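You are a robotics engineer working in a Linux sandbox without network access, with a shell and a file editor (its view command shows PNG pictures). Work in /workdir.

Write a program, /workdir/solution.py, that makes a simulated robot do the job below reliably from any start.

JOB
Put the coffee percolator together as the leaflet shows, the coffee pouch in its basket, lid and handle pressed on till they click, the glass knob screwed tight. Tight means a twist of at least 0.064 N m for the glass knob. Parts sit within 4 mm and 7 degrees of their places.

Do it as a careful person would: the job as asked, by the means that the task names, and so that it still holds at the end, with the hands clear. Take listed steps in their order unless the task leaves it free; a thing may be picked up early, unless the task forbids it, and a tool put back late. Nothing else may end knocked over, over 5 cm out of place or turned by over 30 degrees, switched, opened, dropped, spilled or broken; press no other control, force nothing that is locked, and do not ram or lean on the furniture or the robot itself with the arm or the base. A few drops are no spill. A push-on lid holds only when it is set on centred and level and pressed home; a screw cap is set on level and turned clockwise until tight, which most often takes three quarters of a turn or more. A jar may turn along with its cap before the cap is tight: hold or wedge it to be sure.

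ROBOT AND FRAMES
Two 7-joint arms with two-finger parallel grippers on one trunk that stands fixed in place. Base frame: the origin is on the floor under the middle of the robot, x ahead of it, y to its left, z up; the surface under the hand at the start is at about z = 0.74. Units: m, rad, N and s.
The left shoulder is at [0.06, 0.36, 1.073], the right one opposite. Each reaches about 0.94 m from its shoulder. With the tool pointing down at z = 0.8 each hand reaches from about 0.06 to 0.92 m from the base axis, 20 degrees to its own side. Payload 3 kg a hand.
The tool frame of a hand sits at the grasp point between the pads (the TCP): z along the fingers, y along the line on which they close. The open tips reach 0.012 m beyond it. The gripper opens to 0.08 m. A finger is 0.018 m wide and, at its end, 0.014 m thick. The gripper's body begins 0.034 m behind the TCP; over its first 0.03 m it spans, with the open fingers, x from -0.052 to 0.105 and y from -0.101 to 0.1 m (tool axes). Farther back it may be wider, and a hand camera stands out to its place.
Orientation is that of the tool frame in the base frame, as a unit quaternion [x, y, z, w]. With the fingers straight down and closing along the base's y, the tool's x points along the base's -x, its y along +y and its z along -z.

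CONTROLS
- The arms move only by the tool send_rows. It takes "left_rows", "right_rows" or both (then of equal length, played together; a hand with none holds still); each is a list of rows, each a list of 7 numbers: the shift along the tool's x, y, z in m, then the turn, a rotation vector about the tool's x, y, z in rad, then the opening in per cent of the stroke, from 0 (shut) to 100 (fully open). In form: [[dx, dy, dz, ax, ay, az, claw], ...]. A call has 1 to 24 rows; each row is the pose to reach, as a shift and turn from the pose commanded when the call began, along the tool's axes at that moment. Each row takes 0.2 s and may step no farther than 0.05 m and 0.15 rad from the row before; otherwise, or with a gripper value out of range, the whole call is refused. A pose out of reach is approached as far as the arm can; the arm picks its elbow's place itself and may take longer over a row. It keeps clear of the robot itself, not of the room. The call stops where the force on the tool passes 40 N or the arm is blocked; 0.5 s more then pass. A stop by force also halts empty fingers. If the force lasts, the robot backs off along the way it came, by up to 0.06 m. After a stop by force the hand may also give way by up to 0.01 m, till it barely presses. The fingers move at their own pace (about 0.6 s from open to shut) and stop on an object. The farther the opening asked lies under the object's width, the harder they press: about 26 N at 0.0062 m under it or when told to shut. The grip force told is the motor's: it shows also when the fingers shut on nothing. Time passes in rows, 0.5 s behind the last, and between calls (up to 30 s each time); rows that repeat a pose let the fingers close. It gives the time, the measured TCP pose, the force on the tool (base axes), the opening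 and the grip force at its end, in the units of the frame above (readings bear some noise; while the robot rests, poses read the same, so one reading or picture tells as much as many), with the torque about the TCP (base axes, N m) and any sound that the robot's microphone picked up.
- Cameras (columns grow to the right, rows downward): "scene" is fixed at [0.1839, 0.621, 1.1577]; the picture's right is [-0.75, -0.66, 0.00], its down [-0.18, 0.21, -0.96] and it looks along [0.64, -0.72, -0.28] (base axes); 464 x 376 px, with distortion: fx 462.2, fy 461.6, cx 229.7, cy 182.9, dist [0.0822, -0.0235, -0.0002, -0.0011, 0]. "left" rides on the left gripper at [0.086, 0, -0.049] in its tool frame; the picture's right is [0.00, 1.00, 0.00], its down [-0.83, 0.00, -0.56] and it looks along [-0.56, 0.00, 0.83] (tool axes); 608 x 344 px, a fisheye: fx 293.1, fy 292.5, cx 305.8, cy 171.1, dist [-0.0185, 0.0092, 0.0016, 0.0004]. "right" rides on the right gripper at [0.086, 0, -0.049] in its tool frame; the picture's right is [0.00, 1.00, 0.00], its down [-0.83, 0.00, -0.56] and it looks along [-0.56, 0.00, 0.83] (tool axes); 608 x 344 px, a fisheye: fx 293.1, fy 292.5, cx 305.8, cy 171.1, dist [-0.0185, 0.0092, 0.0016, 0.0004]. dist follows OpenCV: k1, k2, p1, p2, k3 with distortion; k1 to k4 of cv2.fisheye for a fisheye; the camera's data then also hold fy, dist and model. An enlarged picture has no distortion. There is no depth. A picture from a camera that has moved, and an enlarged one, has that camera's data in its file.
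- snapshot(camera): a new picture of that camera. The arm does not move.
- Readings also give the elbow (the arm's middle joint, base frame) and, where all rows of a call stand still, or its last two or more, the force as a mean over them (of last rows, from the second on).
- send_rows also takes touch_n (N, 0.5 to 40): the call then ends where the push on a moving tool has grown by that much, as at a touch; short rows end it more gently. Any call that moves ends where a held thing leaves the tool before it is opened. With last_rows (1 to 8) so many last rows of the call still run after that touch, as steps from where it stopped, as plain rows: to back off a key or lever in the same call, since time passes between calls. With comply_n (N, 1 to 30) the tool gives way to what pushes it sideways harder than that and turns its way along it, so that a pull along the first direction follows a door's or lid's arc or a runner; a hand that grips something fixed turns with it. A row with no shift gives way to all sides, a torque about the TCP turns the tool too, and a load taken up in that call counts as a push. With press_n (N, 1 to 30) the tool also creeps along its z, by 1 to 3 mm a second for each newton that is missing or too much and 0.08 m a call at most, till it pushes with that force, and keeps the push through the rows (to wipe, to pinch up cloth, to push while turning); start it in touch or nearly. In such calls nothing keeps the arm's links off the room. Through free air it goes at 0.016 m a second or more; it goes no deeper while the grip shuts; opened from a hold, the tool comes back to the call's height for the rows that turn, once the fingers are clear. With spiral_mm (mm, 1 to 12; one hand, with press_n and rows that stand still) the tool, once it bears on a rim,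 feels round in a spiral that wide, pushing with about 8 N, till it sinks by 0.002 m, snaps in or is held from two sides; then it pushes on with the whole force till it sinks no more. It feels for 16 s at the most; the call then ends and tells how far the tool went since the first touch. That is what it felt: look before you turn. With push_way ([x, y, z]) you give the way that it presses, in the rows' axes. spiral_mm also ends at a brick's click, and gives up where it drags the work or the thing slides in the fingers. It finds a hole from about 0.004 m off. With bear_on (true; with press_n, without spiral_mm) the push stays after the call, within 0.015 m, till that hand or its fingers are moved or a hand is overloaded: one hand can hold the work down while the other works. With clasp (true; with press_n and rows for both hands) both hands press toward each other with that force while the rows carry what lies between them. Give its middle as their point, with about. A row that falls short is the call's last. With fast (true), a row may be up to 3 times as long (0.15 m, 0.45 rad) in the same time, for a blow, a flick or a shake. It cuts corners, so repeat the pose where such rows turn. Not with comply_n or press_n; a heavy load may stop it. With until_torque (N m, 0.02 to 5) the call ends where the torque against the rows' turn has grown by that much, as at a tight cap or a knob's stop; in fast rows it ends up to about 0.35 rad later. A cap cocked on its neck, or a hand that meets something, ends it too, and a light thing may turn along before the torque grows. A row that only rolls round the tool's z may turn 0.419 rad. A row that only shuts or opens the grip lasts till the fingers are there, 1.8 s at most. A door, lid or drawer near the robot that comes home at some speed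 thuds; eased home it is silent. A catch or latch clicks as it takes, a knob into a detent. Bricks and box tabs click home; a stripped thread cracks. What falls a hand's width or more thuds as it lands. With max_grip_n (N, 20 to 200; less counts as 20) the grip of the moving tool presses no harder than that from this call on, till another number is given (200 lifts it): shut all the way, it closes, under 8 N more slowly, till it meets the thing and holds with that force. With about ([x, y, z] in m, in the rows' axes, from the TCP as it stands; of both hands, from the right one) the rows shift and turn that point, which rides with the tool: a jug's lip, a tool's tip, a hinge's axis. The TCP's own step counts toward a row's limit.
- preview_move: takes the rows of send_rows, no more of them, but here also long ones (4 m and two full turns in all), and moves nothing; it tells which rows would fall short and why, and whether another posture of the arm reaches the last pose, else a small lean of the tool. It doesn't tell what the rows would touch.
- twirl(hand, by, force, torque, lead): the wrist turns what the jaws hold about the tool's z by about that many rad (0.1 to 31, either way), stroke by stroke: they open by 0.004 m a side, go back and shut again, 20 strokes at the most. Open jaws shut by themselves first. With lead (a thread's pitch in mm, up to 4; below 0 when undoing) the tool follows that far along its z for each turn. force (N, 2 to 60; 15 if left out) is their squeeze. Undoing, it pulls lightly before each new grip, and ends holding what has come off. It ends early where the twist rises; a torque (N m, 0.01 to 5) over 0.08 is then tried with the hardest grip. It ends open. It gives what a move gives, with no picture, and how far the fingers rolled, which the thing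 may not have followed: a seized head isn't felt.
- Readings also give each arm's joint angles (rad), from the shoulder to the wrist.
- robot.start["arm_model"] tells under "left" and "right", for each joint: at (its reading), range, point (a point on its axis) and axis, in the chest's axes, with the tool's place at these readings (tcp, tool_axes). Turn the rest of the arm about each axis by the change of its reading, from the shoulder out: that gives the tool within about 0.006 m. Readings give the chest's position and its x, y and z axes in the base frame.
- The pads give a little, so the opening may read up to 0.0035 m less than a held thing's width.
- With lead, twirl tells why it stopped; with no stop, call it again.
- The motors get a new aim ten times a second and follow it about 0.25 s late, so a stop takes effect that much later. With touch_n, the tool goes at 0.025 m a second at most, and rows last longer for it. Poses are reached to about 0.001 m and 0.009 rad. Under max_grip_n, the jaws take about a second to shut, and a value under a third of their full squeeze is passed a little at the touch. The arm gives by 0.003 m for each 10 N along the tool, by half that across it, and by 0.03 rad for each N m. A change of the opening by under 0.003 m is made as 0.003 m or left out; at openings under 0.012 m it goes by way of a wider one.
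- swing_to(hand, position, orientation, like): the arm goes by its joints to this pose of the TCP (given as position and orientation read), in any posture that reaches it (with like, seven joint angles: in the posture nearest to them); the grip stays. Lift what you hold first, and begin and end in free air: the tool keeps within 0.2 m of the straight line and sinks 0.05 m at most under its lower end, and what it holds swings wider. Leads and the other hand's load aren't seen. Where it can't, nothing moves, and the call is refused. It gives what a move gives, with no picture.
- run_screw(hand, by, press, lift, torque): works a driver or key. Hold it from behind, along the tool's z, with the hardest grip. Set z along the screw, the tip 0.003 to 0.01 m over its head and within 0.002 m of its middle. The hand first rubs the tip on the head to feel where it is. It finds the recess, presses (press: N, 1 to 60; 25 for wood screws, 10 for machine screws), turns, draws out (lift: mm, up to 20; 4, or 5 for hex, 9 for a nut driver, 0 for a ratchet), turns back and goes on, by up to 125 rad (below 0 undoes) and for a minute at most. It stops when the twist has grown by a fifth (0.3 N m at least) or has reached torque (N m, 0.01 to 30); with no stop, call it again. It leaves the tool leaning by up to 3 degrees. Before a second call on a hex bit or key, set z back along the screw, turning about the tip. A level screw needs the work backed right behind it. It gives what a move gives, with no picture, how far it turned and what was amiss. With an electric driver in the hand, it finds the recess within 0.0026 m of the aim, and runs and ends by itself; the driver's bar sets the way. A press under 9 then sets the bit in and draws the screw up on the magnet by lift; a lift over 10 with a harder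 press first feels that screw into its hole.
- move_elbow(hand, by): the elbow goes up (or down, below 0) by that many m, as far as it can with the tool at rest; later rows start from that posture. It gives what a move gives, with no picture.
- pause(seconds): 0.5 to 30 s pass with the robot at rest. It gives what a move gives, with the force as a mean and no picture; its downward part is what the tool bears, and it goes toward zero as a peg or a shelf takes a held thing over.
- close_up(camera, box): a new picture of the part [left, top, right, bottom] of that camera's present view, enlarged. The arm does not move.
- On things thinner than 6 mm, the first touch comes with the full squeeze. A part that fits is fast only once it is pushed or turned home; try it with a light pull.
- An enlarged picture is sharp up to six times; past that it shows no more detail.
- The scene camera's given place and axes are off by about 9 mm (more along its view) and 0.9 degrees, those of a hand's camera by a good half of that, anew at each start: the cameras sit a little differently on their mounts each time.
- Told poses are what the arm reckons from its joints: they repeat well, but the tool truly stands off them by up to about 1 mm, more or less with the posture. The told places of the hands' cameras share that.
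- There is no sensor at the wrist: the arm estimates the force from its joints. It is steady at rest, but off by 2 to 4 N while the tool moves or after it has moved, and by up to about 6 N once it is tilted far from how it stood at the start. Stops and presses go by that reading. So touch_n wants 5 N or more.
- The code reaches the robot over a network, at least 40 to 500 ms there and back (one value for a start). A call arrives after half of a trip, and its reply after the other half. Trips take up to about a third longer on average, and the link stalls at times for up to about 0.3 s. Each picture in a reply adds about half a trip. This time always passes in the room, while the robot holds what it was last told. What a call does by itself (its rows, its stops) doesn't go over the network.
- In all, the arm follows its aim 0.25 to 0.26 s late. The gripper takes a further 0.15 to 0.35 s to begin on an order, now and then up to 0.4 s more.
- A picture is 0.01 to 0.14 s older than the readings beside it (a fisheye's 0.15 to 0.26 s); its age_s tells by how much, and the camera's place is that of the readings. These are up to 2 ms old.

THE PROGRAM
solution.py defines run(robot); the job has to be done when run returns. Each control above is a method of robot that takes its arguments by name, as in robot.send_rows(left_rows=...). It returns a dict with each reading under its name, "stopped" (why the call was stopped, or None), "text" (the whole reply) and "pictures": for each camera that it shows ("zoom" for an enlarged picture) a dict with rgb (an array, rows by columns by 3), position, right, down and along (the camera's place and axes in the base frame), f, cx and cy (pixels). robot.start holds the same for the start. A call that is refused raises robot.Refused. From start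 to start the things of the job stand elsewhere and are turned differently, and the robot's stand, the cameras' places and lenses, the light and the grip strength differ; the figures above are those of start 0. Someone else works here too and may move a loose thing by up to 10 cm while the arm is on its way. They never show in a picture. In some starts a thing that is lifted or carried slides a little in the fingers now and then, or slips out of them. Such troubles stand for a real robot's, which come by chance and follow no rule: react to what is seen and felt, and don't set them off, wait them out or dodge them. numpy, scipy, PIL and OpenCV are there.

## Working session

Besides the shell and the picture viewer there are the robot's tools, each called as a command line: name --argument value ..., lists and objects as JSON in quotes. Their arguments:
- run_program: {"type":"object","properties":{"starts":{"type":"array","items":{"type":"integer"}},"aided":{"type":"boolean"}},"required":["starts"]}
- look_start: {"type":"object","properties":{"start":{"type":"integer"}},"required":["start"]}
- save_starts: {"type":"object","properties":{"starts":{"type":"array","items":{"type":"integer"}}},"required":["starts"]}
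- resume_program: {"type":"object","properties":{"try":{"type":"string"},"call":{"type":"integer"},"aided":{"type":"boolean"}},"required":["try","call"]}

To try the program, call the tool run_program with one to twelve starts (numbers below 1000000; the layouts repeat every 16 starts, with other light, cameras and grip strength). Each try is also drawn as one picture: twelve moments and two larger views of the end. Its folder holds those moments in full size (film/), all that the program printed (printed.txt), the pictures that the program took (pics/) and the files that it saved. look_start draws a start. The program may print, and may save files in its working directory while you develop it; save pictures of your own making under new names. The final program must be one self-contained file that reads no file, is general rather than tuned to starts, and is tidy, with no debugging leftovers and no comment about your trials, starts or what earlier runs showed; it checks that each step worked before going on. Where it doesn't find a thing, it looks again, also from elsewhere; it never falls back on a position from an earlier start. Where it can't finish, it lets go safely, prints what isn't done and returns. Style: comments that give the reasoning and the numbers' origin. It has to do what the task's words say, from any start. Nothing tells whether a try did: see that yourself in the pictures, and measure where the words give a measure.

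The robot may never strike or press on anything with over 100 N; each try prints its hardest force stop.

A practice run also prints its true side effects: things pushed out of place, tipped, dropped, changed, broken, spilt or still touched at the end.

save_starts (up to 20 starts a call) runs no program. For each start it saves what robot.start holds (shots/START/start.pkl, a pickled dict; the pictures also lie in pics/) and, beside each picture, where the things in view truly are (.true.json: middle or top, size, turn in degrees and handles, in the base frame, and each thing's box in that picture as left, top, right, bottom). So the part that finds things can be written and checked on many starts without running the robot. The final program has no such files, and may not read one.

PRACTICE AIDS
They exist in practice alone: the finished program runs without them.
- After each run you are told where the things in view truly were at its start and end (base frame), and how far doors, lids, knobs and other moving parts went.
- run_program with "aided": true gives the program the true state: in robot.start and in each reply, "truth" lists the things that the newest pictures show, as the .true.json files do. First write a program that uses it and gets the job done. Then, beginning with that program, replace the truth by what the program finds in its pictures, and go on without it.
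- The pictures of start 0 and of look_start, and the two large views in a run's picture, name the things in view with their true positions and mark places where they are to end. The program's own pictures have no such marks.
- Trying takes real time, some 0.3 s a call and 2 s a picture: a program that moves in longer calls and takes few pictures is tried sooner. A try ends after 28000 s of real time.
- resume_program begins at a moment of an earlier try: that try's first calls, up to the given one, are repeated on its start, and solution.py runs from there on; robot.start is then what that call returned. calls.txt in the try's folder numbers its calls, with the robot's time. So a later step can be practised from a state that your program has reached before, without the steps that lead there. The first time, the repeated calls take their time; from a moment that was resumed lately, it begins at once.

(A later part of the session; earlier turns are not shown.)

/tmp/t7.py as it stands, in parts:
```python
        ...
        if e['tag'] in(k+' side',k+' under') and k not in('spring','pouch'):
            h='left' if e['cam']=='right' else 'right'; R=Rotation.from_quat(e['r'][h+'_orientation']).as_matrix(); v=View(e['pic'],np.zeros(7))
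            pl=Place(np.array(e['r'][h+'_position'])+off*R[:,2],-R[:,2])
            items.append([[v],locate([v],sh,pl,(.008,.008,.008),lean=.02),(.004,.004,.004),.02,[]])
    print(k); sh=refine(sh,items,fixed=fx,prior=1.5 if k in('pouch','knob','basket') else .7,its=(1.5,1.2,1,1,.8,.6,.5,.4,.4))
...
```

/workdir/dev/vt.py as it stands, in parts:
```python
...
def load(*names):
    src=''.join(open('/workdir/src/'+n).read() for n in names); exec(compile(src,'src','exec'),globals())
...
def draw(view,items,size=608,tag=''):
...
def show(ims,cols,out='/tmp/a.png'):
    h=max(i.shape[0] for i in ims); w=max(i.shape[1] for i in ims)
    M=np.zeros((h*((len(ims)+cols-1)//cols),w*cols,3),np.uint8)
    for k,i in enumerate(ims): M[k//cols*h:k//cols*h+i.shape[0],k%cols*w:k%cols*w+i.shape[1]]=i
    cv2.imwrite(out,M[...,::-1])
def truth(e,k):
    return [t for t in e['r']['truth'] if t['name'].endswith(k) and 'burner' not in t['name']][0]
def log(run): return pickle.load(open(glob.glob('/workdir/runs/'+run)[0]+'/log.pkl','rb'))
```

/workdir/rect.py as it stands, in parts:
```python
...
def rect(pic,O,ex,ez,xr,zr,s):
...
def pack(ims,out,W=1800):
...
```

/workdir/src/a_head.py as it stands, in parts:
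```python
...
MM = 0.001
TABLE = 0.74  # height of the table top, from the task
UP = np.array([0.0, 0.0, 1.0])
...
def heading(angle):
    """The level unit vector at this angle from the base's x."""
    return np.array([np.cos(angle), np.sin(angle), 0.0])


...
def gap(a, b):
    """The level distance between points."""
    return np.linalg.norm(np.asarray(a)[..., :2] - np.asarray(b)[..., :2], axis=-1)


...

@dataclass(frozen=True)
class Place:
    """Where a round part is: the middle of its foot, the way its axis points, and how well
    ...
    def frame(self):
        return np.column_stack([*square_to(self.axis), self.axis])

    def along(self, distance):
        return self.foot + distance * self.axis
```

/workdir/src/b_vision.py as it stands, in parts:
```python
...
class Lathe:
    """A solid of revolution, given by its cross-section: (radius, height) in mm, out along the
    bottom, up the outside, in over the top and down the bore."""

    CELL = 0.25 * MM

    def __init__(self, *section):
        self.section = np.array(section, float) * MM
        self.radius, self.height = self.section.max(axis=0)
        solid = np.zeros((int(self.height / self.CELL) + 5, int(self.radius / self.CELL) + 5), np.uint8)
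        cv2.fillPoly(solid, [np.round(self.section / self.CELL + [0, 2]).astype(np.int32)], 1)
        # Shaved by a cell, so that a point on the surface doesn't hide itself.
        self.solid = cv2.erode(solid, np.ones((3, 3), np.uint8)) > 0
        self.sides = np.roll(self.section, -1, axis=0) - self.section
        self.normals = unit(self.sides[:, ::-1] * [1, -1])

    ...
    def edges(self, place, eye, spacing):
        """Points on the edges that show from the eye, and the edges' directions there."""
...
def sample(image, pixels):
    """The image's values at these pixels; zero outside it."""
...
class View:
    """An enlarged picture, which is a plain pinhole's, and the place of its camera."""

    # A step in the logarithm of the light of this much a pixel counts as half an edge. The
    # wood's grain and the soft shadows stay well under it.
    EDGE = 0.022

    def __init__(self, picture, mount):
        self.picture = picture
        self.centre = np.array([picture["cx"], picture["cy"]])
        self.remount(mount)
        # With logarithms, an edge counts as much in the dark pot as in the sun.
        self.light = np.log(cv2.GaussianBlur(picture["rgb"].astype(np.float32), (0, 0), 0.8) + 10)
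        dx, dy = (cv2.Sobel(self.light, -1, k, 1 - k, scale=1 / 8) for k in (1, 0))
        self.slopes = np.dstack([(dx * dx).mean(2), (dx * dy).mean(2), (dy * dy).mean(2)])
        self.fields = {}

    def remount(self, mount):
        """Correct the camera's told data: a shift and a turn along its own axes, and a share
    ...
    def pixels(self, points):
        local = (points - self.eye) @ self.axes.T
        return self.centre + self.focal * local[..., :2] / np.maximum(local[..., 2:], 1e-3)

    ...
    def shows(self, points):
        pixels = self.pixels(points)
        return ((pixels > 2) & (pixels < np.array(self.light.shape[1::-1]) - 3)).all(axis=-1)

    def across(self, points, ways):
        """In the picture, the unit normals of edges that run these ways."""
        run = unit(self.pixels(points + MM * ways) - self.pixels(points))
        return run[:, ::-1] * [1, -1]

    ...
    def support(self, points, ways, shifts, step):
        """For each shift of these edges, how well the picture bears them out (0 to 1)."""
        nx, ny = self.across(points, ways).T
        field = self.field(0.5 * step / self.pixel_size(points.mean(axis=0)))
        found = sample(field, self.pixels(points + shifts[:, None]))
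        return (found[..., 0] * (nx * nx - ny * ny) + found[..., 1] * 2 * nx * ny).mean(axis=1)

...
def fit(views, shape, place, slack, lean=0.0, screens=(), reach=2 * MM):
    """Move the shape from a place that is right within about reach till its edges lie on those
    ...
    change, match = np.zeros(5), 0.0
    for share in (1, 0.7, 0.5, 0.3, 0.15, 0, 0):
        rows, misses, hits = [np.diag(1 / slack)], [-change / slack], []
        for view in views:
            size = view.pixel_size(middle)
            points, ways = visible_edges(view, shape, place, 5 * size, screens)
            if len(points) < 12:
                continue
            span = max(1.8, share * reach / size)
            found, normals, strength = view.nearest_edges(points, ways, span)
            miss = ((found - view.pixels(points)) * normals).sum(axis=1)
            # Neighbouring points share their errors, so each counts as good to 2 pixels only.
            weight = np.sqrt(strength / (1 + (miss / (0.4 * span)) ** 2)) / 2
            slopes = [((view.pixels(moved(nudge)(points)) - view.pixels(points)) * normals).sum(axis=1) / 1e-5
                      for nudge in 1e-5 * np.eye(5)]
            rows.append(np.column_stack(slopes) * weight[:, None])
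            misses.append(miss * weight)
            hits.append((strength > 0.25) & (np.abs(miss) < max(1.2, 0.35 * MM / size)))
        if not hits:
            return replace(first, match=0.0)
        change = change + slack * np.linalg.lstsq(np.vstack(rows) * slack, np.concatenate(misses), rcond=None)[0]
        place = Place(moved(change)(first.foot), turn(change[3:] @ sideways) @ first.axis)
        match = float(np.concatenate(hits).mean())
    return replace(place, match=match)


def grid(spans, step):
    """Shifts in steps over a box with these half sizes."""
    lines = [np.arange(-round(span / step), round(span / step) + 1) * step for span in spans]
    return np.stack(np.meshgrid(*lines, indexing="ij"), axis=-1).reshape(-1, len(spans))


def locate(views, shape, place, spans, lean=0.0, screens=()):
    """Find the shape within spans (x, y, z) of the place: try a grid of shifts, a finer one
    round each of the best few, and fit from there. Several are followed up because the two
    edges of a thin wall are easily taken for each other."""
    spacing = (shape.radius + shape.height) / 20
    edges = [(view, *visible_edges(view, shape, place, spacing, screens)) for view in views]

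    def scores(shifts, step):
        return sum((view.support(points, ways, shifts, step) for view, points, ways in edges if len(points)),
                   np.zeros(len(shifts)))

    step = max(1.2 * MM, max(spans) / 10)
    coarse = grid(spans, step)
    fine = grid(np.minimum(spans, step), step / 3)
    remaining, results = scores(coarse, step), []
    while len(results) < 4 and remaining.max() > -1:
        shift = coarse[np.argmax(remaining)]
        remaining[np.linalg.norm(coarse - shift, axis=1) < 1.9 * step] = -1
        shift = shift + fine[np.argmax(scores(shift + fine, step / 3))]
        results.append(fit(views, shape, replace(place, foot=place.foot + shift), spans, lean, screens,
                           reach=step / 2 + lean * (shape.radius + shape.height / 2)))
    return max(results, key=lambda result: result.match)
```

```bash
cd /workdir && python3 - <<'E'
s=open('/tmp/t7.py').read()
a=s.index("            h='left' if e['cam']"); b=s.index("            items.append([[v],locate([v],sh,pl,(.008,.008,.008)")
s=s[:a]+'''            t=truth(e,k); v=View(e['pic'],np.zeros(7)); tl=np.radians(t['tilt']); ax=np.array([0,-np.sign(-v.axes[2][1])*np.sin(tl),np.cos(tl)]); pl=Place(np.array(t['centre'])-ax*sh.height/2,ax)
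'''+s[b:]
open('/tmp/t7.py','w').write(s)
E
python3 /tmp/t7.py
```

```text
stem
   (0.00, 0.00)?, (25.30, 0.00), (26.00, 3.32), (3.89, 18.13), (4.07, 59.00), (8.44, 58.98), (9.03, 62.49), (4.10, 62.00), (3.94, 140.93), (2.80, 142.00)?, (0.00, 142.00)?
   match [0.91 0.85 0.91 0.87 0.81]
spring
   (5.84, 0.21), (8.00, 0.00), (8.00, 18.00), (5.87, 18.18)
   match [0.93 0.89 0.87 0.89]
basket
   (4.55, 1.39)?, (39.18, 0.00), (40.81, 1.73), (42.50, 40.00), (40.36, 39.95), (39.00, 2.00)?, (6.96, 2.00), (6.96, 31.52), (6.35, 33.97), (4.40, 34.00)
   match [0.96 0.98 0.98 0.97 0.84 0.91]
pouch
   (9.94, 0.00), (26.00, 0.00)?, (30.31, 9.13), (29.78, 13.02), (25.30, 26.00), (11.58, 26.05), (8.38, 21.77)
   match [0.72 0.73 0.44 0.71]
plate
   (4.51, 1.16), (43.21, 0.00), (43.50, 1.88), (8.00, 2.00), (8.03, 15.36), (7.23, 16.00)?, (4.41, 16.22)
   match [0.94 0.95 0.96 0.96 0.75 0.86]
lid
   (43.80, 0.12), (45.15, 0.00), (45.82, 7.02)?, (49.78, 6.78), (50.00, 9.00), (48.80, 9.41), (15.74, 20.50), (16.14, 32.00), (10.87, 31.03), (11.05, 16.33), (44.00, 7.00)?
   match [0.93 0.97 0.95 0.99 0.83 0.65]
knob
   (0.00, 0.00)?, (9.49, 0.00), (10.38, 5.94)?, (15.70, 6.03), (15.92, 19.01), (13.62, 26.80), (8.14, 31.95), (0.00, 33.00)?
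   match [0.75 0.74 0.73 0.76 0.89 0.68]
handle
   (5.11, 0.00), (11.69, 0.00), (11.65, 29.99), (12.63, 64.67), (12.03, 78.59), (9.19, 91.00), (0.00, 91.00)?, (0.00, 30.00)?, (4.50, 30.00)?
   match [0.84 0.85 0.76 0.86]
```

View /tmp/a.png

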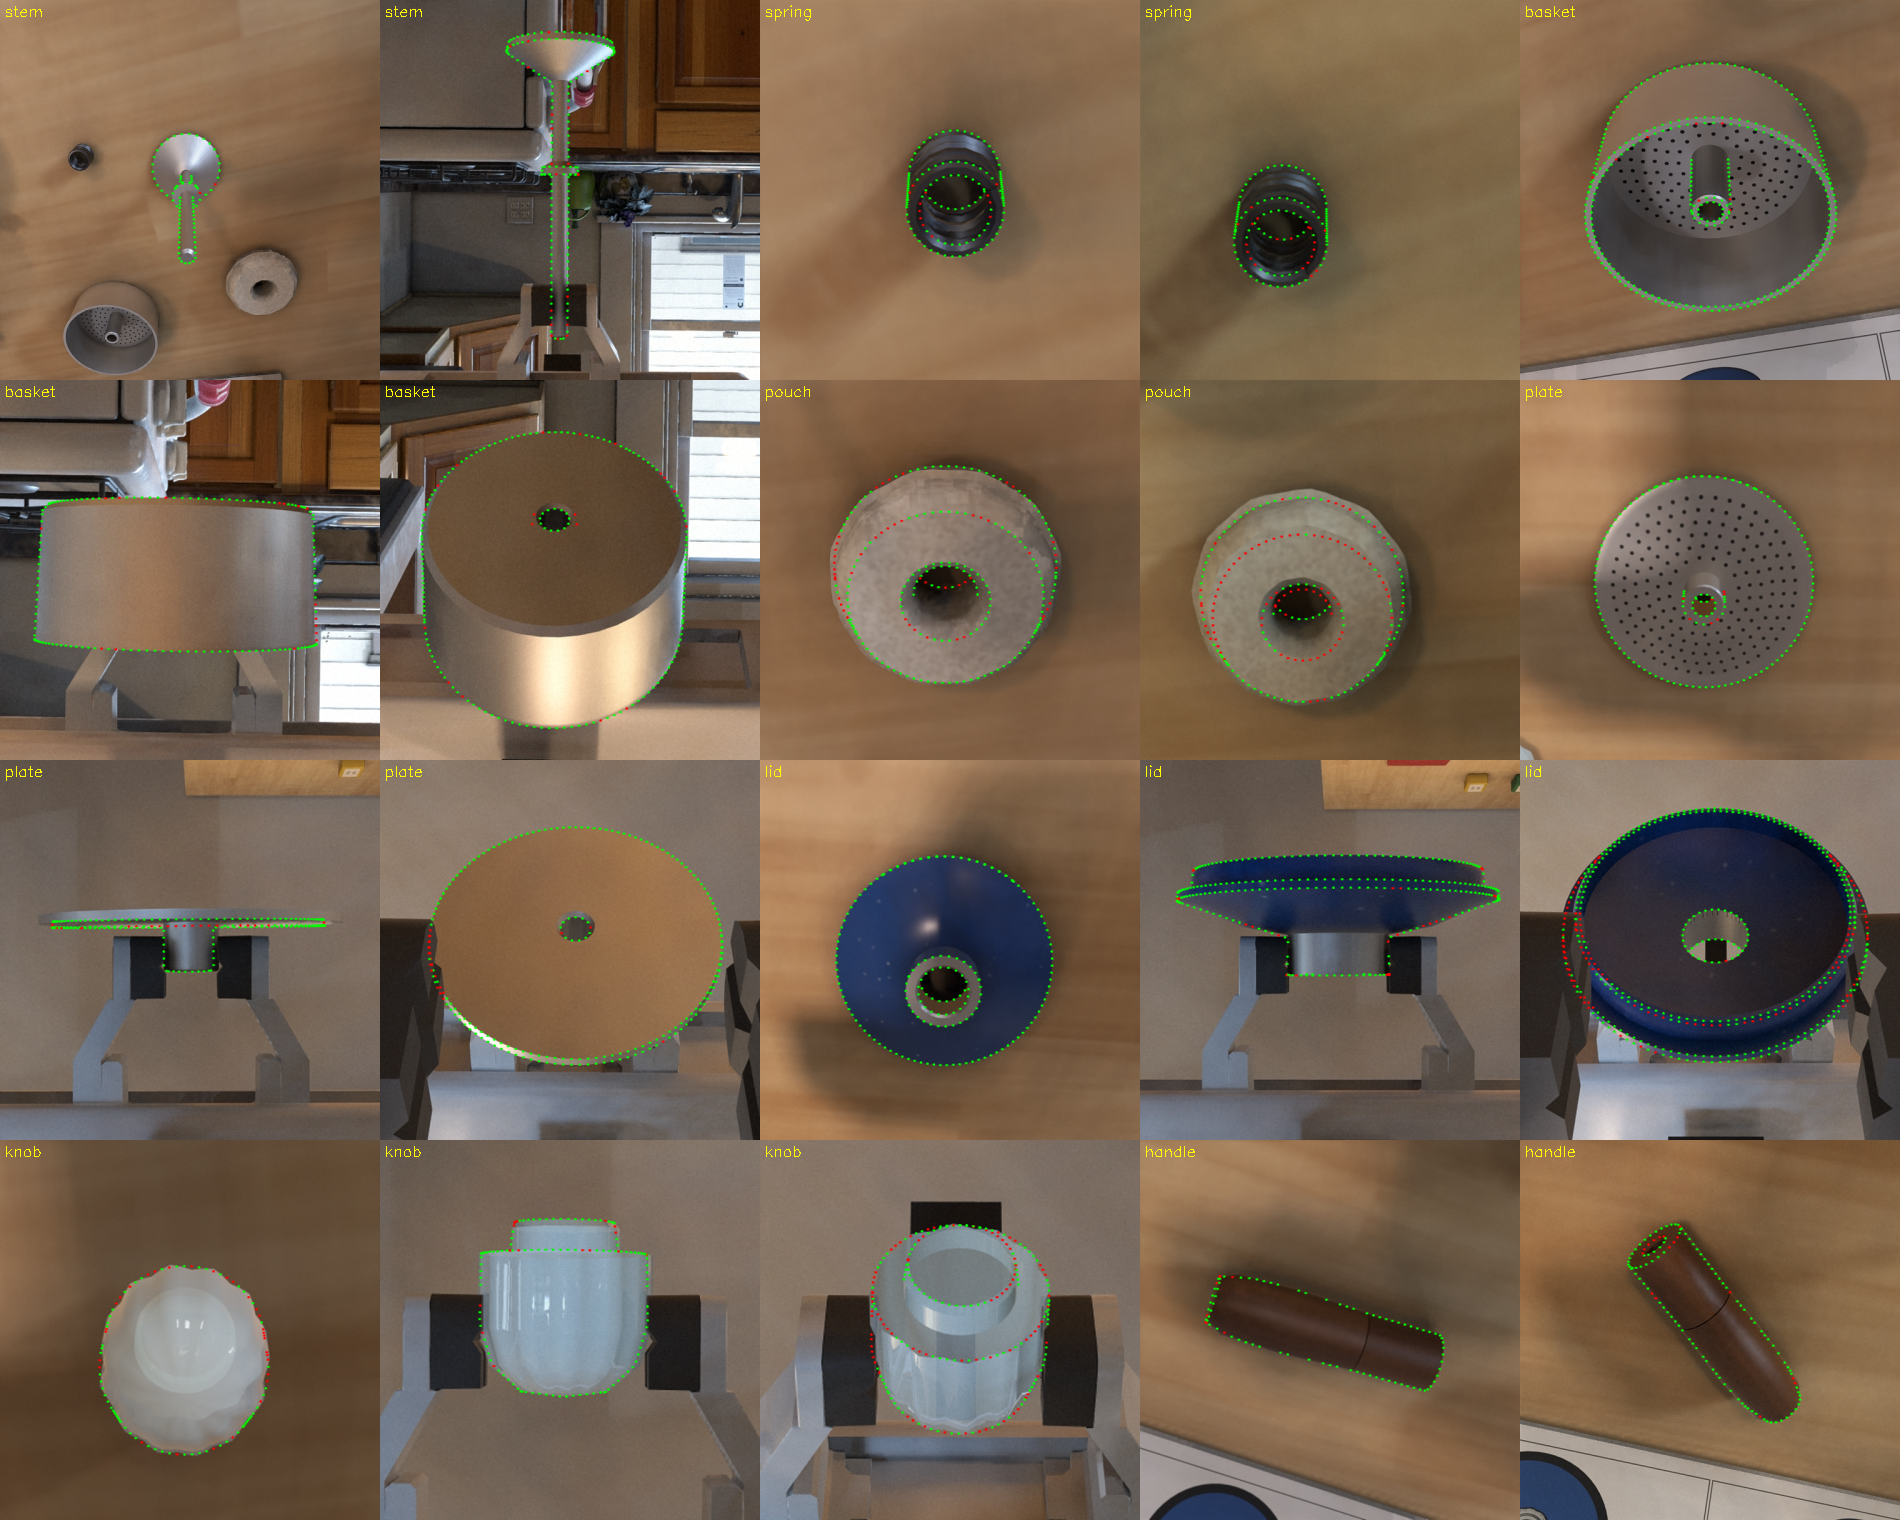

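```bash
cd /workdir && python3 - <<'E'
p='src/b_vision.py'; s=open(p).read()
s=s.replace('''    bottom, up the outside, in over the top and down the bore."""
''','''    bottom, up the outside, in over the top and down the bore. Flutes, coils or folds take the
    true edges up to rough mm from it."""
''')
s=s.replace('''    def __init__(self, *section):
        self.section = np.array(section, float) * MM
''','''    def __init__(self, *section, rough=0.3):
        self.section, self.rough = np.array(section, float) * MM, rough * MM
''')
s=s.replace("    EDGE = 0.022\n","    EDGE = 0.03\n")
s=s.replace("span = max(1.8, share * reach / size)","span = max(1.8, max(share * reach, 1.5 * shape.rough) / size)")
s=s.replace("hits.append((strength > 0.25) & (np.abs(miss) < max(1.2, 0.35 * MM / size)))","hits.append(np.sqrt(strength) * (np.abs(miss) < max(1.0, shape.rough / size)))")
s=s.replace('''        self.fields = {}

''','''        self.fields = {}

''')
s=s.replace('''    def across(self''','''    def colours(self):
        """Each pixel's brightness, warmth (red over blue) and redness (red over green), as
        logarithms less the table's. That takes out the light and the camera's colour cast."""
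        red, green, blue = cv2.split(self.light)
        colours = np.dstack([(red + green + blue) / 3, red - blue, red - green])
        spots = TABLE_SPOTS[self.shows(TABLE_SPOTS)]
        return colours - np.median(sample(colours, self.pixels(spots)), axis=0)

    def across(self''')
g=s.index('def grid('); h=s.index('def locate(')
gridf=s[g:h]; s=s[:g]+s[h:]
open(p,'w').write(s)
p='src/a_head.py'; s=open(p).read()
s=s.replace("@dataclass(frozen=True)\nclass Place",gridf+'''# The part of the table that the hands can reach, in steps of 3 mm.
TABLE_SPOTS = np.array([0.75, -0.1, TABLE]) + grid((0.23, 0.56, 0), 3 * MM)


@dataclass(frozen=True)
class Place''')
open(p,'w').write(s)
E
cat > src/c_parts.py <<'E'

# ----------------------------------------------------------------------------------- parts


# Colours as View.colours gives them; the limits lie about halfway between part and table.
def blue(light, warmth, redness):
    return warmth < -0.9


def pale(light, warmth, redness):
    return (warmth < -0.16) & (warmth > -0.9) & (light > -0.8)


def dark(light, warmth, redness):
    return (light < -0.4) & (warmth < 0) & (warmth > -0.9)


def brown(light, warmth, redness):
    return (light < -0.25) & (redness > 0.02)


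@dataclass(frozen=True, eq=False)
class Part:
    """Lengths are in mm, measured on the parts."""
    name: str
    shape: Lathe
    colour: object  # tells its colour from the table's ...
    face: tuple     # ... on this circle (radius, height)
    grip: float     # height of the TCP over its foot: low enough to hold, with the tips clear
    width: float    # across that grip
    seat: float     # height of its foot over the table once it is in place


POT = Part("pot", Lathe((0, 0), (55, 0), (56, 3), (49.6, 136), (48.7, 138), (46.35, 138), (53, 4), (0, 4)),
           blue, (30, 138), grip=128, width=3.2, seat=0)
STEM = Part("stem", Lathe((0, 0), (25.3, 0), (26, 3.3), (4, 18.3), (4, 59), (8.7, 59), (9, 62.3), (4, 62.3), (4, 141),
                          (2.9, 142), (0, 142)),
            pale, (16, 10), grip=132, width=8, seat=4)
SPRING = Part("spring", Lathe((5.85, 0), (8, 0), (8, 18), (5.85, 18), rough=0.6),
              dark, (4, 11), grip=14, width=16, seat=66)
BASKET = Part("basket", Lathe((4.5, 0), (39.2, 0), (40.8, 1.7), (42.5, 40), (40.4, 40), (39, 2), (7, 2), (7, 33),
                              (6.3, 34), (4.5, 34)),
              pale, (24, 38), grip=32, width=14, seat=84)
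POUCH = Part("pouch", Lathe((9, 0), (25.3, 0), (30, 9), (30, 13), (25.3, 26), (11.6, 26), (8.5, 21), rough=1.0),
             pale, (18, 26), grip=17, width=59, seat=86)
PLATE = Part("plate", Lathe((4.5, 0), (43.4, 0), (43.5, 2), (8, 2), (8, 15.3), (7.3, 16), (4.5, 16)),
             pale, (28, 2), grip=17, width=16, seat=124)
LID = Part("lid", Lathe((43.8, 0), (45.2, 0), (45.8, 7), (49.9, 7), (50, 9), (48.8, 9.6), (16, 20), (16, 32),
                        (10.8, 32), (10.8, 16), (44, 7)),
           blue, (33, 15), grip=34, width=32, seat=131)
KNOB = Part("knob", Lathe((0, 0), (10, 0), (10, 6), (15.7, 6), (15.8, 19), (13.6, 27), (8, 32), (0, 33), rough=0.8),
            pale, (7, 24), grip=21, width=32, seat=157)
HANDLE = Part("handle", Lathe((4.5, 0), (11.5, 0), (11.6, 30), (12.7, 65), (12.1, 78.5), (9.2, 91), (0, 91), (0, 30),
                              (4.5, 30), rough=0.4),
              brown, (4, 45), grip=65, width=25.5, seat=33)
STEPS = (STEM, SPRING, BASKET, POUCH, PLATE, LID, KNOB, HANDLE)


def resting_places(part):
    """The ways the part can rest, with its middle over the origin."""
    if part is HANDLE:
        return [Place(12 * MM * UP - heading(a) * part.shape.height / 2, heading(a))
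                for a in np.radians(np.arange(0, 360, 10))]
    return [Place(np.zeros(3), UP)]


def middle(part, place):
    return place.along(part.shape.height / 2)


def sightings(view, part):
    """The likeliest places of the part anywhere on the table in one wide view."""
    member = part.colour(*cv2.split(view.colours())).astype(np.float32)
    radius, height = np.array(part.face) * MM
    ring = np.array([radius * heading(a) + height * UP for a in np.arange(10) * np.pi / 5])
    if part is HANDLE:
        ring += np.outer(np.linspace(-35, 35, len(ring)) * MM, UP)
    near = cv2.dilate(member, np.ones((5, 5)))
    peaks = []
    for rest in resting_places(part):
        face = rest.foot + ring @ rest.frame().T
        spots = TABLE_SPOTS[sample(near, view.pixels(TABLE_SPOTS + face[4])) > 0.5]
        share = sample(member, view.pixels(spots[:, None] + face)).mean(axis=1)
        spots, share = spots[share > 0.55], share[share > 0.55]
        # Within a tile of 5 cm the same edges show, so they are worked out once for it.
        tiles = np.floor(spots[:, :2] / 0.05) @ [1000, 1]
        for tile in np.unique(tiles):
            inside = tiles == tile
            centre = spots[inside].mean(axis=0)
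            points, ways = part.shape.edges(replace(rest, foot=centre + rest.foot), view.eye,
                                            (part.shape.radius + part.shape.height) / 14)
            scores = share[inside] * view.support(points, ways, spots[inside] - centre, 3 * MM)
            peaks.append((scores.max(), share[inside][scores.argmax()],
                          replace(rest, foot=spots[inside][scores.argmax()] + rest.foot)))
    found = []
    for _, share, place in sorted(peaks, key=lambda peak: -peak[0]):
        if all(gap(middle(part, place), middle(part, other)) > 0.015 for other in found):
            place = fit([view], part.shape, place, (5 * MM, 5 * MM, 4 * MM), lean=0.1 * (part is HANDLE), reach=3 * MM)
            points, _ = part.shape.edges(place, view.eye, 3 * MM)
            found.append(replace(place, match=place.match * share * view.shows(points).mean()))
            if len(found) == 3:
                break
    return found

E
cat > /tmp/t8.py <<'E'
exec(open('/workdir/dev/vt.py').read())
R={}
for d in sorted(glob.glob('runs/016_*')):
    L=pickle.load(open(d+'/log.pkl','rb')); T=L[-1]['all']; V=[View(e['pic'],np.zeros(7)) for e in L]; t0=time.time(); o=[]
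    for part in (POT,)+STEPS:
        c=np.array([t for n,t in T.items() if n.endswith(part.name) and 'burner' not in n][0]['centre'])
        S=[(p.match,gap(middle(part,p),c),middle(part,p)) for v in V for p in sightings(v,part)]
        good=sorted([s[0] for s in S if s[1]<.015])[::-1]+[0,0]; bad=max([(s[0],*s[2][:2]) for s in S if s[1]>=.015]+[(0,0,0)])
        o.append('%s %.2f,%.2f/%.2f'%(part.name[:4],good[0],good[1],bad[0])+(' @%.2f,%.2f'%bad[1:] if bad[0]>good[0]-.15 else ''))
    print(d[-2:],'%.0fs'%(time.time()-t0),' | '.join(o))
E
python3 /tmp/t8.py
```

```text
17 6s pot 0.58,0.53/0.18 | stem 0.75,0.68/0.28 | spri 0.50,0.45/0.51 @0.84,0.20 | bask 0.82,0.73/0.40 | pouc 0.66,0.58/0.42 | plat 0.88,0.83/0.73 @0.62,0.21 | lid 0.91,0.69/0.42 | knob 0.93,0.62/0.56 | hand 0.78,0.71/0.52
19 5s pot 0.67,0.64/0.22 | stem 0.82,0.67/0.26 | spri 0.50,0.50/0.37 @0.83,-0.02 | bask 0.82,0.73/0.33 | pouc 0.71,0.66/0.35 | plat 0.85,0.82/0.75 @0.63,0.27 | lid 0.95,0.88/0.33 | knob 0.93,0.88/0.57 | hand 0.79,0.66/0.44
20 5s pot 0.59,0.55/0.17 | stem 0.63,0.49/0.25 | spri 0.63,0.49/0.47 | bask 0.60,0.60/0.41 | pouc 0.75,0.59/0.36 | plat 0.86,0.84/0.65 | lid 0.96,0.95/0.33 | knob 0.96,0.00/0.86 @0.74,-0.52 | hand 0.39,0.10/0.41 @0.52,0.14
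21 6s pot 0.64,0.44/0.12 | stem 0.72,0.60/0.30 | spri 0.65,0.58/0.45 | bask 0.76,0.74/0.36 | pouc 0.72,0.62/0.36 | plat 0.89,0.88/0.60 | lid 0.99,0.83/0.37 | knob 0.94,0.92/0.65 | hand 0.90,0.77/0.56
23 6s pot 0.56,0.56/0.14 | stem 0.70,0.66/0.26 | spri 0.57,0.57/0.58 @0.60,0.07 | bask 0.74,0.71/0.27 | pouc 0.56,0.53/0.33 | plat 0.89,0.84/0.70 | lid 0.95,0.77/0.37 | knob 0.97,0.82/0.49 | hand 0.92,0.55/0.52
24 7s pot 0.61,0.60/0.08 | stem 0.60,0.59/0.29 | spri 0.50,0.49/0.36 @0.80,-0.32 | bask 0.61,0.54/0.33 | pouc 0.72,0.64/0.36 | plat 0.79,0.73/0.51 | lid 0.97,0.87/0.32 | knob 0.72,0.68/0.47 | hand 0.63,0.63/0.60 @0.52,0.36
25 6s pot 0.62,0.56/0.11 | stem 0.70,0.64/0.32 | spri 0.55,0.50/0.55 @0.62,0.03 | bask 0.68,0.62/0.33 | pouc 0.60,0.58/0.36 | plat 0.81,0.75/0.64 | lid 0.98,0.93/0.30 | knob 0.98,0.98/0.55 | hand 0.72,0.67/0.48
27 7s pot 0.59,0.57/0.12 | stem 0.73,0.63/0.40 | spri 0.61,0.52/0.34 | bask 0.71,0.64/0.53 | pouc 0.69,0.53/0.34 | plat 0.93,0.93/0.44 | lid 0.96,0.89/0.39 | knob 0.81,0.80/0.55 | hand 0.72,0.69/0.55
28 5s pot 0.65,0.64/0.17 | stem 0.78,0.67/0.26 | spri 0.59,0.52/0.37 | bask 0.65,0.62/0.41 | pouc 0.46,0.42/0.37 @0.59,0.15 | plat 0.78,0.75/0.70 @0.77,0.16 | lid 0.98,0.95/0.30 | knob 0.99,0.99/0.54 | hand 0.92,0.92/0.60
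29 8s pot 0.59,0.54/0.07 | stem 0.68,0.65/0.25 | spri 0.52,0.25/0.44 @0.87,0.16 | bask 0.62,0.57/0.35 | pouc 0.70,0.68/0.33 | plat 0.85,0.79/0.72 @0.70,0.30 | lid 0.99,0.94/0.33 | knob 0.88,0.85/0.54 | hand 0.47,0.46/0.38 @0.52,-0.08
30 7s pot 0.65,0.59/0.19 | stem 0.75,0.66/0.25 | spri 0.70,0.57/0.48 | bask 0.65,0.58/0.35 | pouc 0.68,0.55/0.35 | plat 0.87,0.82/0.60 | lid 0.95,0.83/0.40 | knob 0.92,0.86/0.63 | hand 0.67,0.58/0.52 @0.52,-0.12
31 8s pot 0.46,0.28/0.00 | stem 0.72,0.56/0.32 | spri 0.52,0.46/0.41 @0.60,0.13 | bask 0.62,0.55/0.27 | pouc 0.47,0.42/0.39 @0.85,-0.66 | plat 0.75,0.73/0.75 @0.60,0.13 | lid 0.87,0.78/0.22 | knob 0.98,0.92/0.51 | hand 0.65,0.52/0.52 @0.84,-0.04
```

```bash
cd /workdir && cat > /tmp/t9.py <<'E'
exec(open('/workdir/dev/vt.py').read())
ims=[]
for s,i in((20,3),(29,3),(27,3),(31,0)):
    e=log('016_start%d'%s)[i]; v=View(e['pic'],np.zeros(7)); C=cv2.split(v.colours())
    ims.append(draw(v,[(HANDLE.shape,p) for p in sightings(v,HANDLE)],470))
    m=np.dstack([brown(*C)*255+pale(*C)*200,pale(*C)*200+dark(*C)*55,blue(*C)*255+pale(*C)*200]).clip(0,255).astype(np.uint8); ims.append(cv2.resize(m,(470,470)))
show(ims,4)
E
python3 /tmp/t9.py
```

```text
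(no output)
```

View /tmp/a.png

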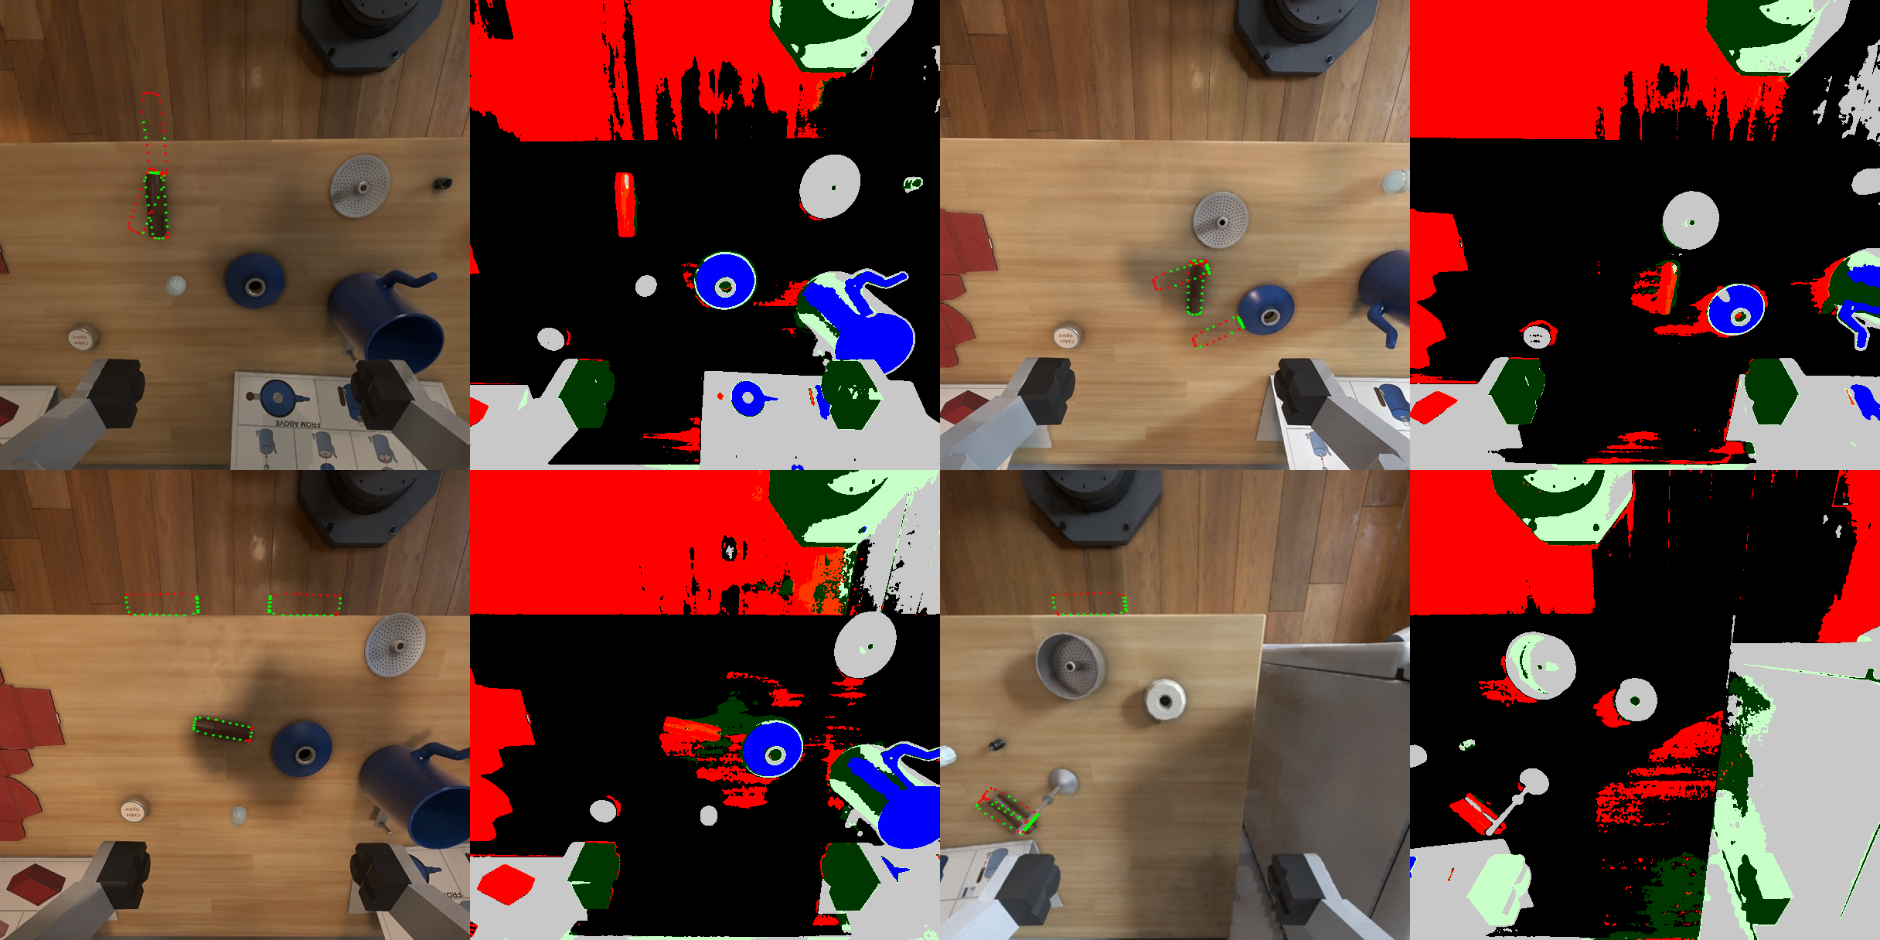

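```bash
cd /workdir && cat rect.py | head -30; cat dev/e1.py | head -16; python3 - <<'E'
exec(open('/workdir/dev/vt.py').read())
L=log('004_start0'); ims=[]
for e in L:
    if 'grip' in e['tag'] and 'dist' not in e['pic']: print(e['tag'],e['pic']['position'],e['pic']['along'],list(e['r'])[:6])
E
```

```text
import numpy as np, cv2, pickle
def proj(pic,P):
    v=(P-pic['position'])@np.array([pic['right'],pic['down'],pic['along']]).T
    return np.stack([pic['cx']+pic['f']*v[...,0]/v[...,2],pic['cy']+pic['f']*v[...,1]/v[...,2]],-1)
def rect(pic,O,ex,ez,xr,zr,s):
    xs=np.arange(xr[0]*s,xr[1]*s)/s; zs=np.arange(zr[1]*s,zr[0]*s,-1)/s
    P=O+xs[None,:,None]*1e-3*ex+zs[:,None,None]*1e-3*ez
    u=proj(pic,P).astype(np.float32)
    im=cv2.remap(pic['rgb'],u[...,0],u[...,1],cv2.INTER_CUBIC)
    im=(255*(im/255.)**0.7).astype(np.uint8); ov=im.copy()
    for x in range(xr[0],xr[1]):
        if x%5==0: cv2.line(ov,((x-xr[0])*s,0),((x-xr[0])*s,im.shape[0]),(255,255,0) if x%10==0 else (0,255,0),1)
    for z in range(zr[0],zr[1]):
        if z%5==0: cv2.line(ov,(0,(zr[1]-z)*s),(im.shape[1],(zr[1]-z)*s),(255,255,0) if z%10==0 else (0,255,0),1)
    im=cv2.addWeighted(im,0.75,ov,0.25,0)
    for x in range(xr[0],xr[1]):
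        if x%10==0: cv2.putText(im,str(x),((x-xr[0])*s+1,10),0,0.35,(255,0,0))
    for z in range(zr[0],zr[1]):
        if z%10==0: cv2.putText(im,str(z),(0,(zr[1]-z)*s),0,0.35,(255,0,0))
    return im
def pack(ims,out,W=1800):
    rows=[];cur=[];w=0
    for i in ims:
        if w+i.shape[1]>W: rows.append(cur);cur=[];w=0
        cur.append(i);w+=i.shape[1]
    rows.append(cur)
    H=sum(max(i.shape[0] for i in r) for r in rows); W=max(sum(i.shape[1] for i in r) for r in rows); M=np.zeros((H,W,3),np.uint8);y=0
    for r in rows:
        x=0
        for i in r: M[y:y+i.shape[0],x:x+i.shape[1]]=i;x+=i.shape[1]
def run(robot):
    b=Bot(robot)
    t=time.time()
    r=b.move('left',[0.6,0.15,1.0],tool(0)); print(r['text'], r['pictures'].keys(), time.time()-t)
    # right hand looks at the left gripper from the side and from behind
    r=b.move('right',[0.6,-0.2,0.98],tool(np.pi/2,0.9)); print(r['text'])
    b.snap('right','grip side'); b.zoom('right',[0.6,0.15,1.06],0.14,'grip side')
    b.move('left',[0.6,0.15,1.0],tool(np.pi/2)); b.show('left')
    b.zoom('right',[0.6,0.15,1.08],0.16,'grip front'); b.zoom('right',[0.6,0.15,1.01],0.07,'grip front')
    b.grip('left',0.0); b.show('left'); b.zoom('right',[0.6,0.15,1.01],0.05,'grip front shut')
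    b.grip('left',0.08)
    b.move('right',[0.55,-0.3,1.03],tool(0))
    b.move('left',[0.6,0.15,1.0],tool(0))
    pot=b.at('pot')
    b.move('left',[pot[0]+0.04,pot[1],1.0],tool(0,-0.2)); b.show('left')
    b.snap('left','pot in'); b.zoom('left',[pot[0],pot[1],0.8],0.075,'pot in')
grip side [ 0.6001 -0.2909  0.9414] [ 0.0003  0.9975 -0.07  ] ['stopped', '2.86 times; it has an f, cx and cy of its own', 'truth']
grip front [ 0.6    -0.2909  0.9414] [ 0.0005  0.9975 -0.07  ] ['stopped', '2.50 times; it has an f, cx and cy of its own', 'truth']
grip front [ 0.6    -0.2909  0.9414] [ 0.0005  0.9975 -0.07  ] ['stopped', '6.19 times; it has an f, cx and cy of its own', 'truth']
grip front shut [ 0.6    -0.2909  0.9414] [ 0.0005  0.9975 -0.07  ] ['stopped', '7.74 times; it has an f, cx and cy of its own', 'truth']
```

```bash
cd /workdir && python3 - <<'E'
from rect import *
L=pickle.load(open('runs/004_start0/log.pkl','rb'))
E=[e for e in L if 'grip' in e['tag'] and 'dist' not in e['pic']]
O=np.array([.6,.15,1.0])
pack([rect(E[0]['pic'],O,np.array([-1.,0,0]),np.array([0,0,1.]),(-80,140),(-20,200),4),rect(E[1]['pic'],O,np.array([1.,0,0]),np.array([0,0,1.]),(-120,120),(-20,200),4)],'/tmp/a.png',1900)
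E
```

```text
(no output)
```

View /tmp/a.png

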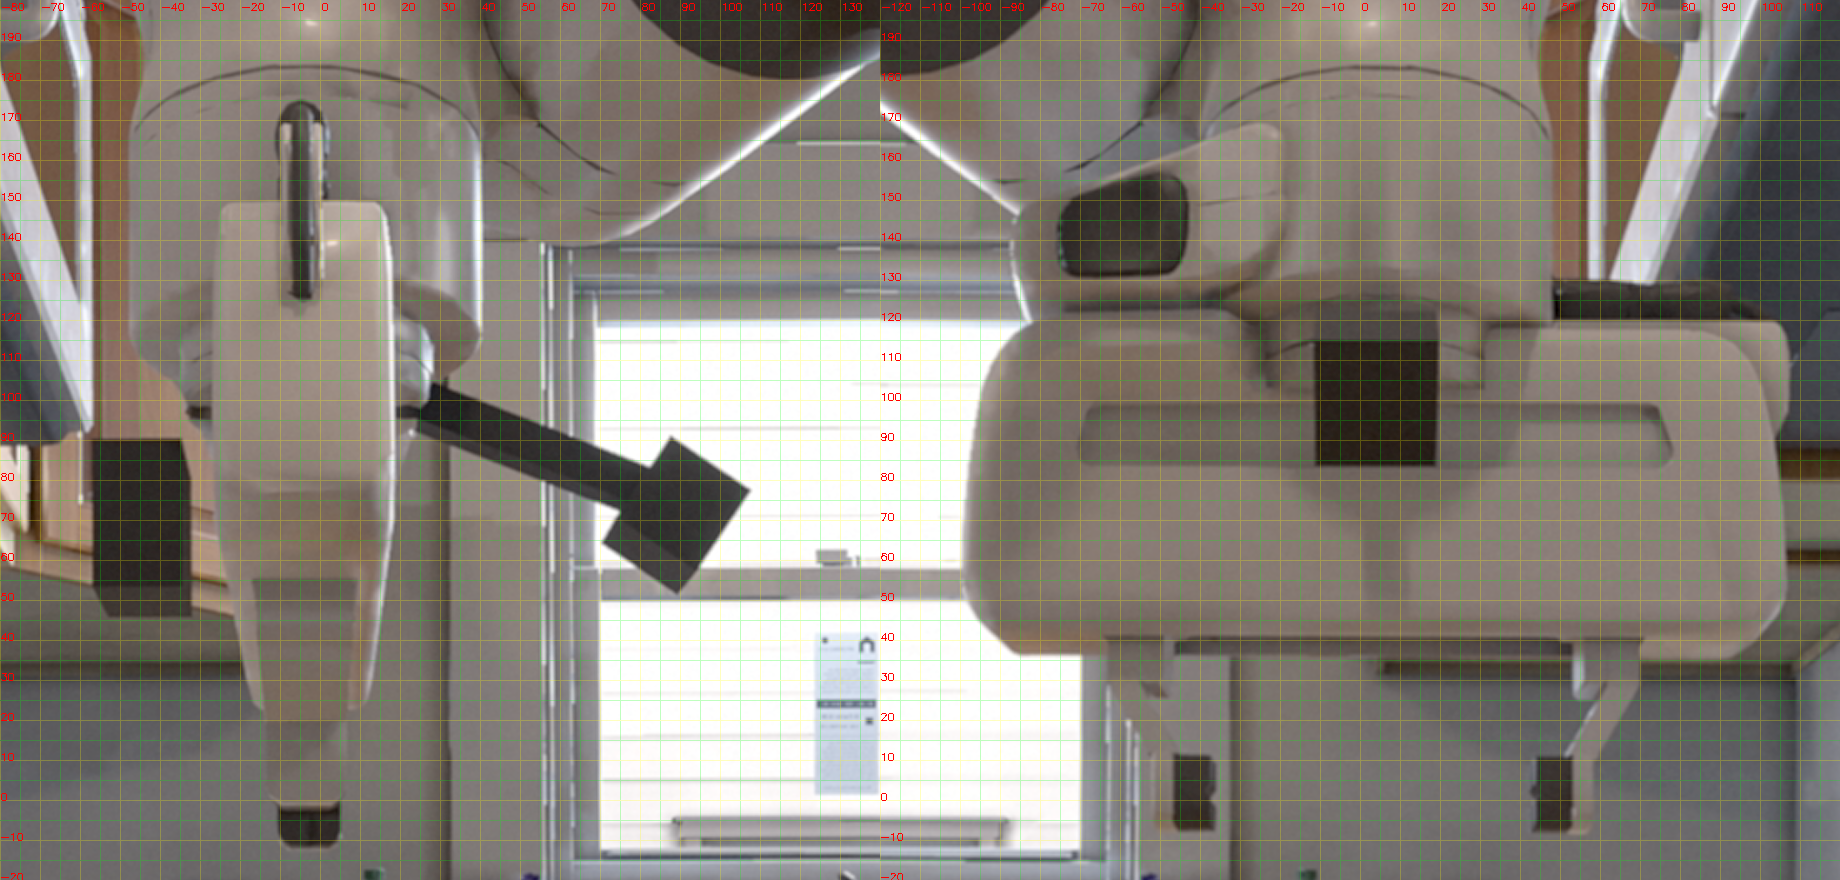

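```bash
cd /workdir && df -h . | tail -1; du -sh runs; ls runs/015_start0 runs/015_start0/pics | head -24; cat runs/015_start0/pics/$(ls runs/015_start0/pics | grep json | sed -n 12p) | head -c 600; echo; head -5 runs/015_start0/calls.txt; grep -h -i "heard" runs/01[0-2]*/printed.txt | head -3
```

```text
/dev/vda        252G  1.9G   80G   3% /
491M	runs
runs/015_start0:
calls.txt
film
film.png
log.pkl
pics
printed.txt
solution.py

runs/015_start0/pics:
000_left.json
000_left.png
000_right.json
000_right.png
000_scene.json
000_scene.png
003_left.json
003_left.png
006_left.json
006_left.png
008_zoom.json
008_zoom.png
012_zoom.json
012_zoom.png
{"position": [0.6011, -0.4483, 1.1167], "right": [-0.0003, 1.0, 0.0037], "down": [0.9219, -0.0011, 0.3875], "along": [0.3875, 0.0035, -0.9219], "f": 293.1, "cx": 305.8, "cy": 171.1, "fy": 292.5, "dist": [-0.0185, 0.0092, 0.0016, 0.0004], "model": "fisheye", "age_s": 0.233}
1 1.8 s send_rows
2 3.3 s send_rows
3 3.8 s snapshot
4 6.3 s send_rows
5 6.7 s snapshot
lid push 195.5 [0.6161, -0.1705, 0.9034] F [-2.4, -4.1, 17.3] T [0.06, -0.07, -0.01] w 0.0302 40.2 ['heard: snap']
push 388.9 [0.6984, -0.2048, 0.8361] F [0.2, -4.0, 17.8] T [-0.07, 0.04, -0.05] w 0.0245 42.6 ['heard: snap']
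```

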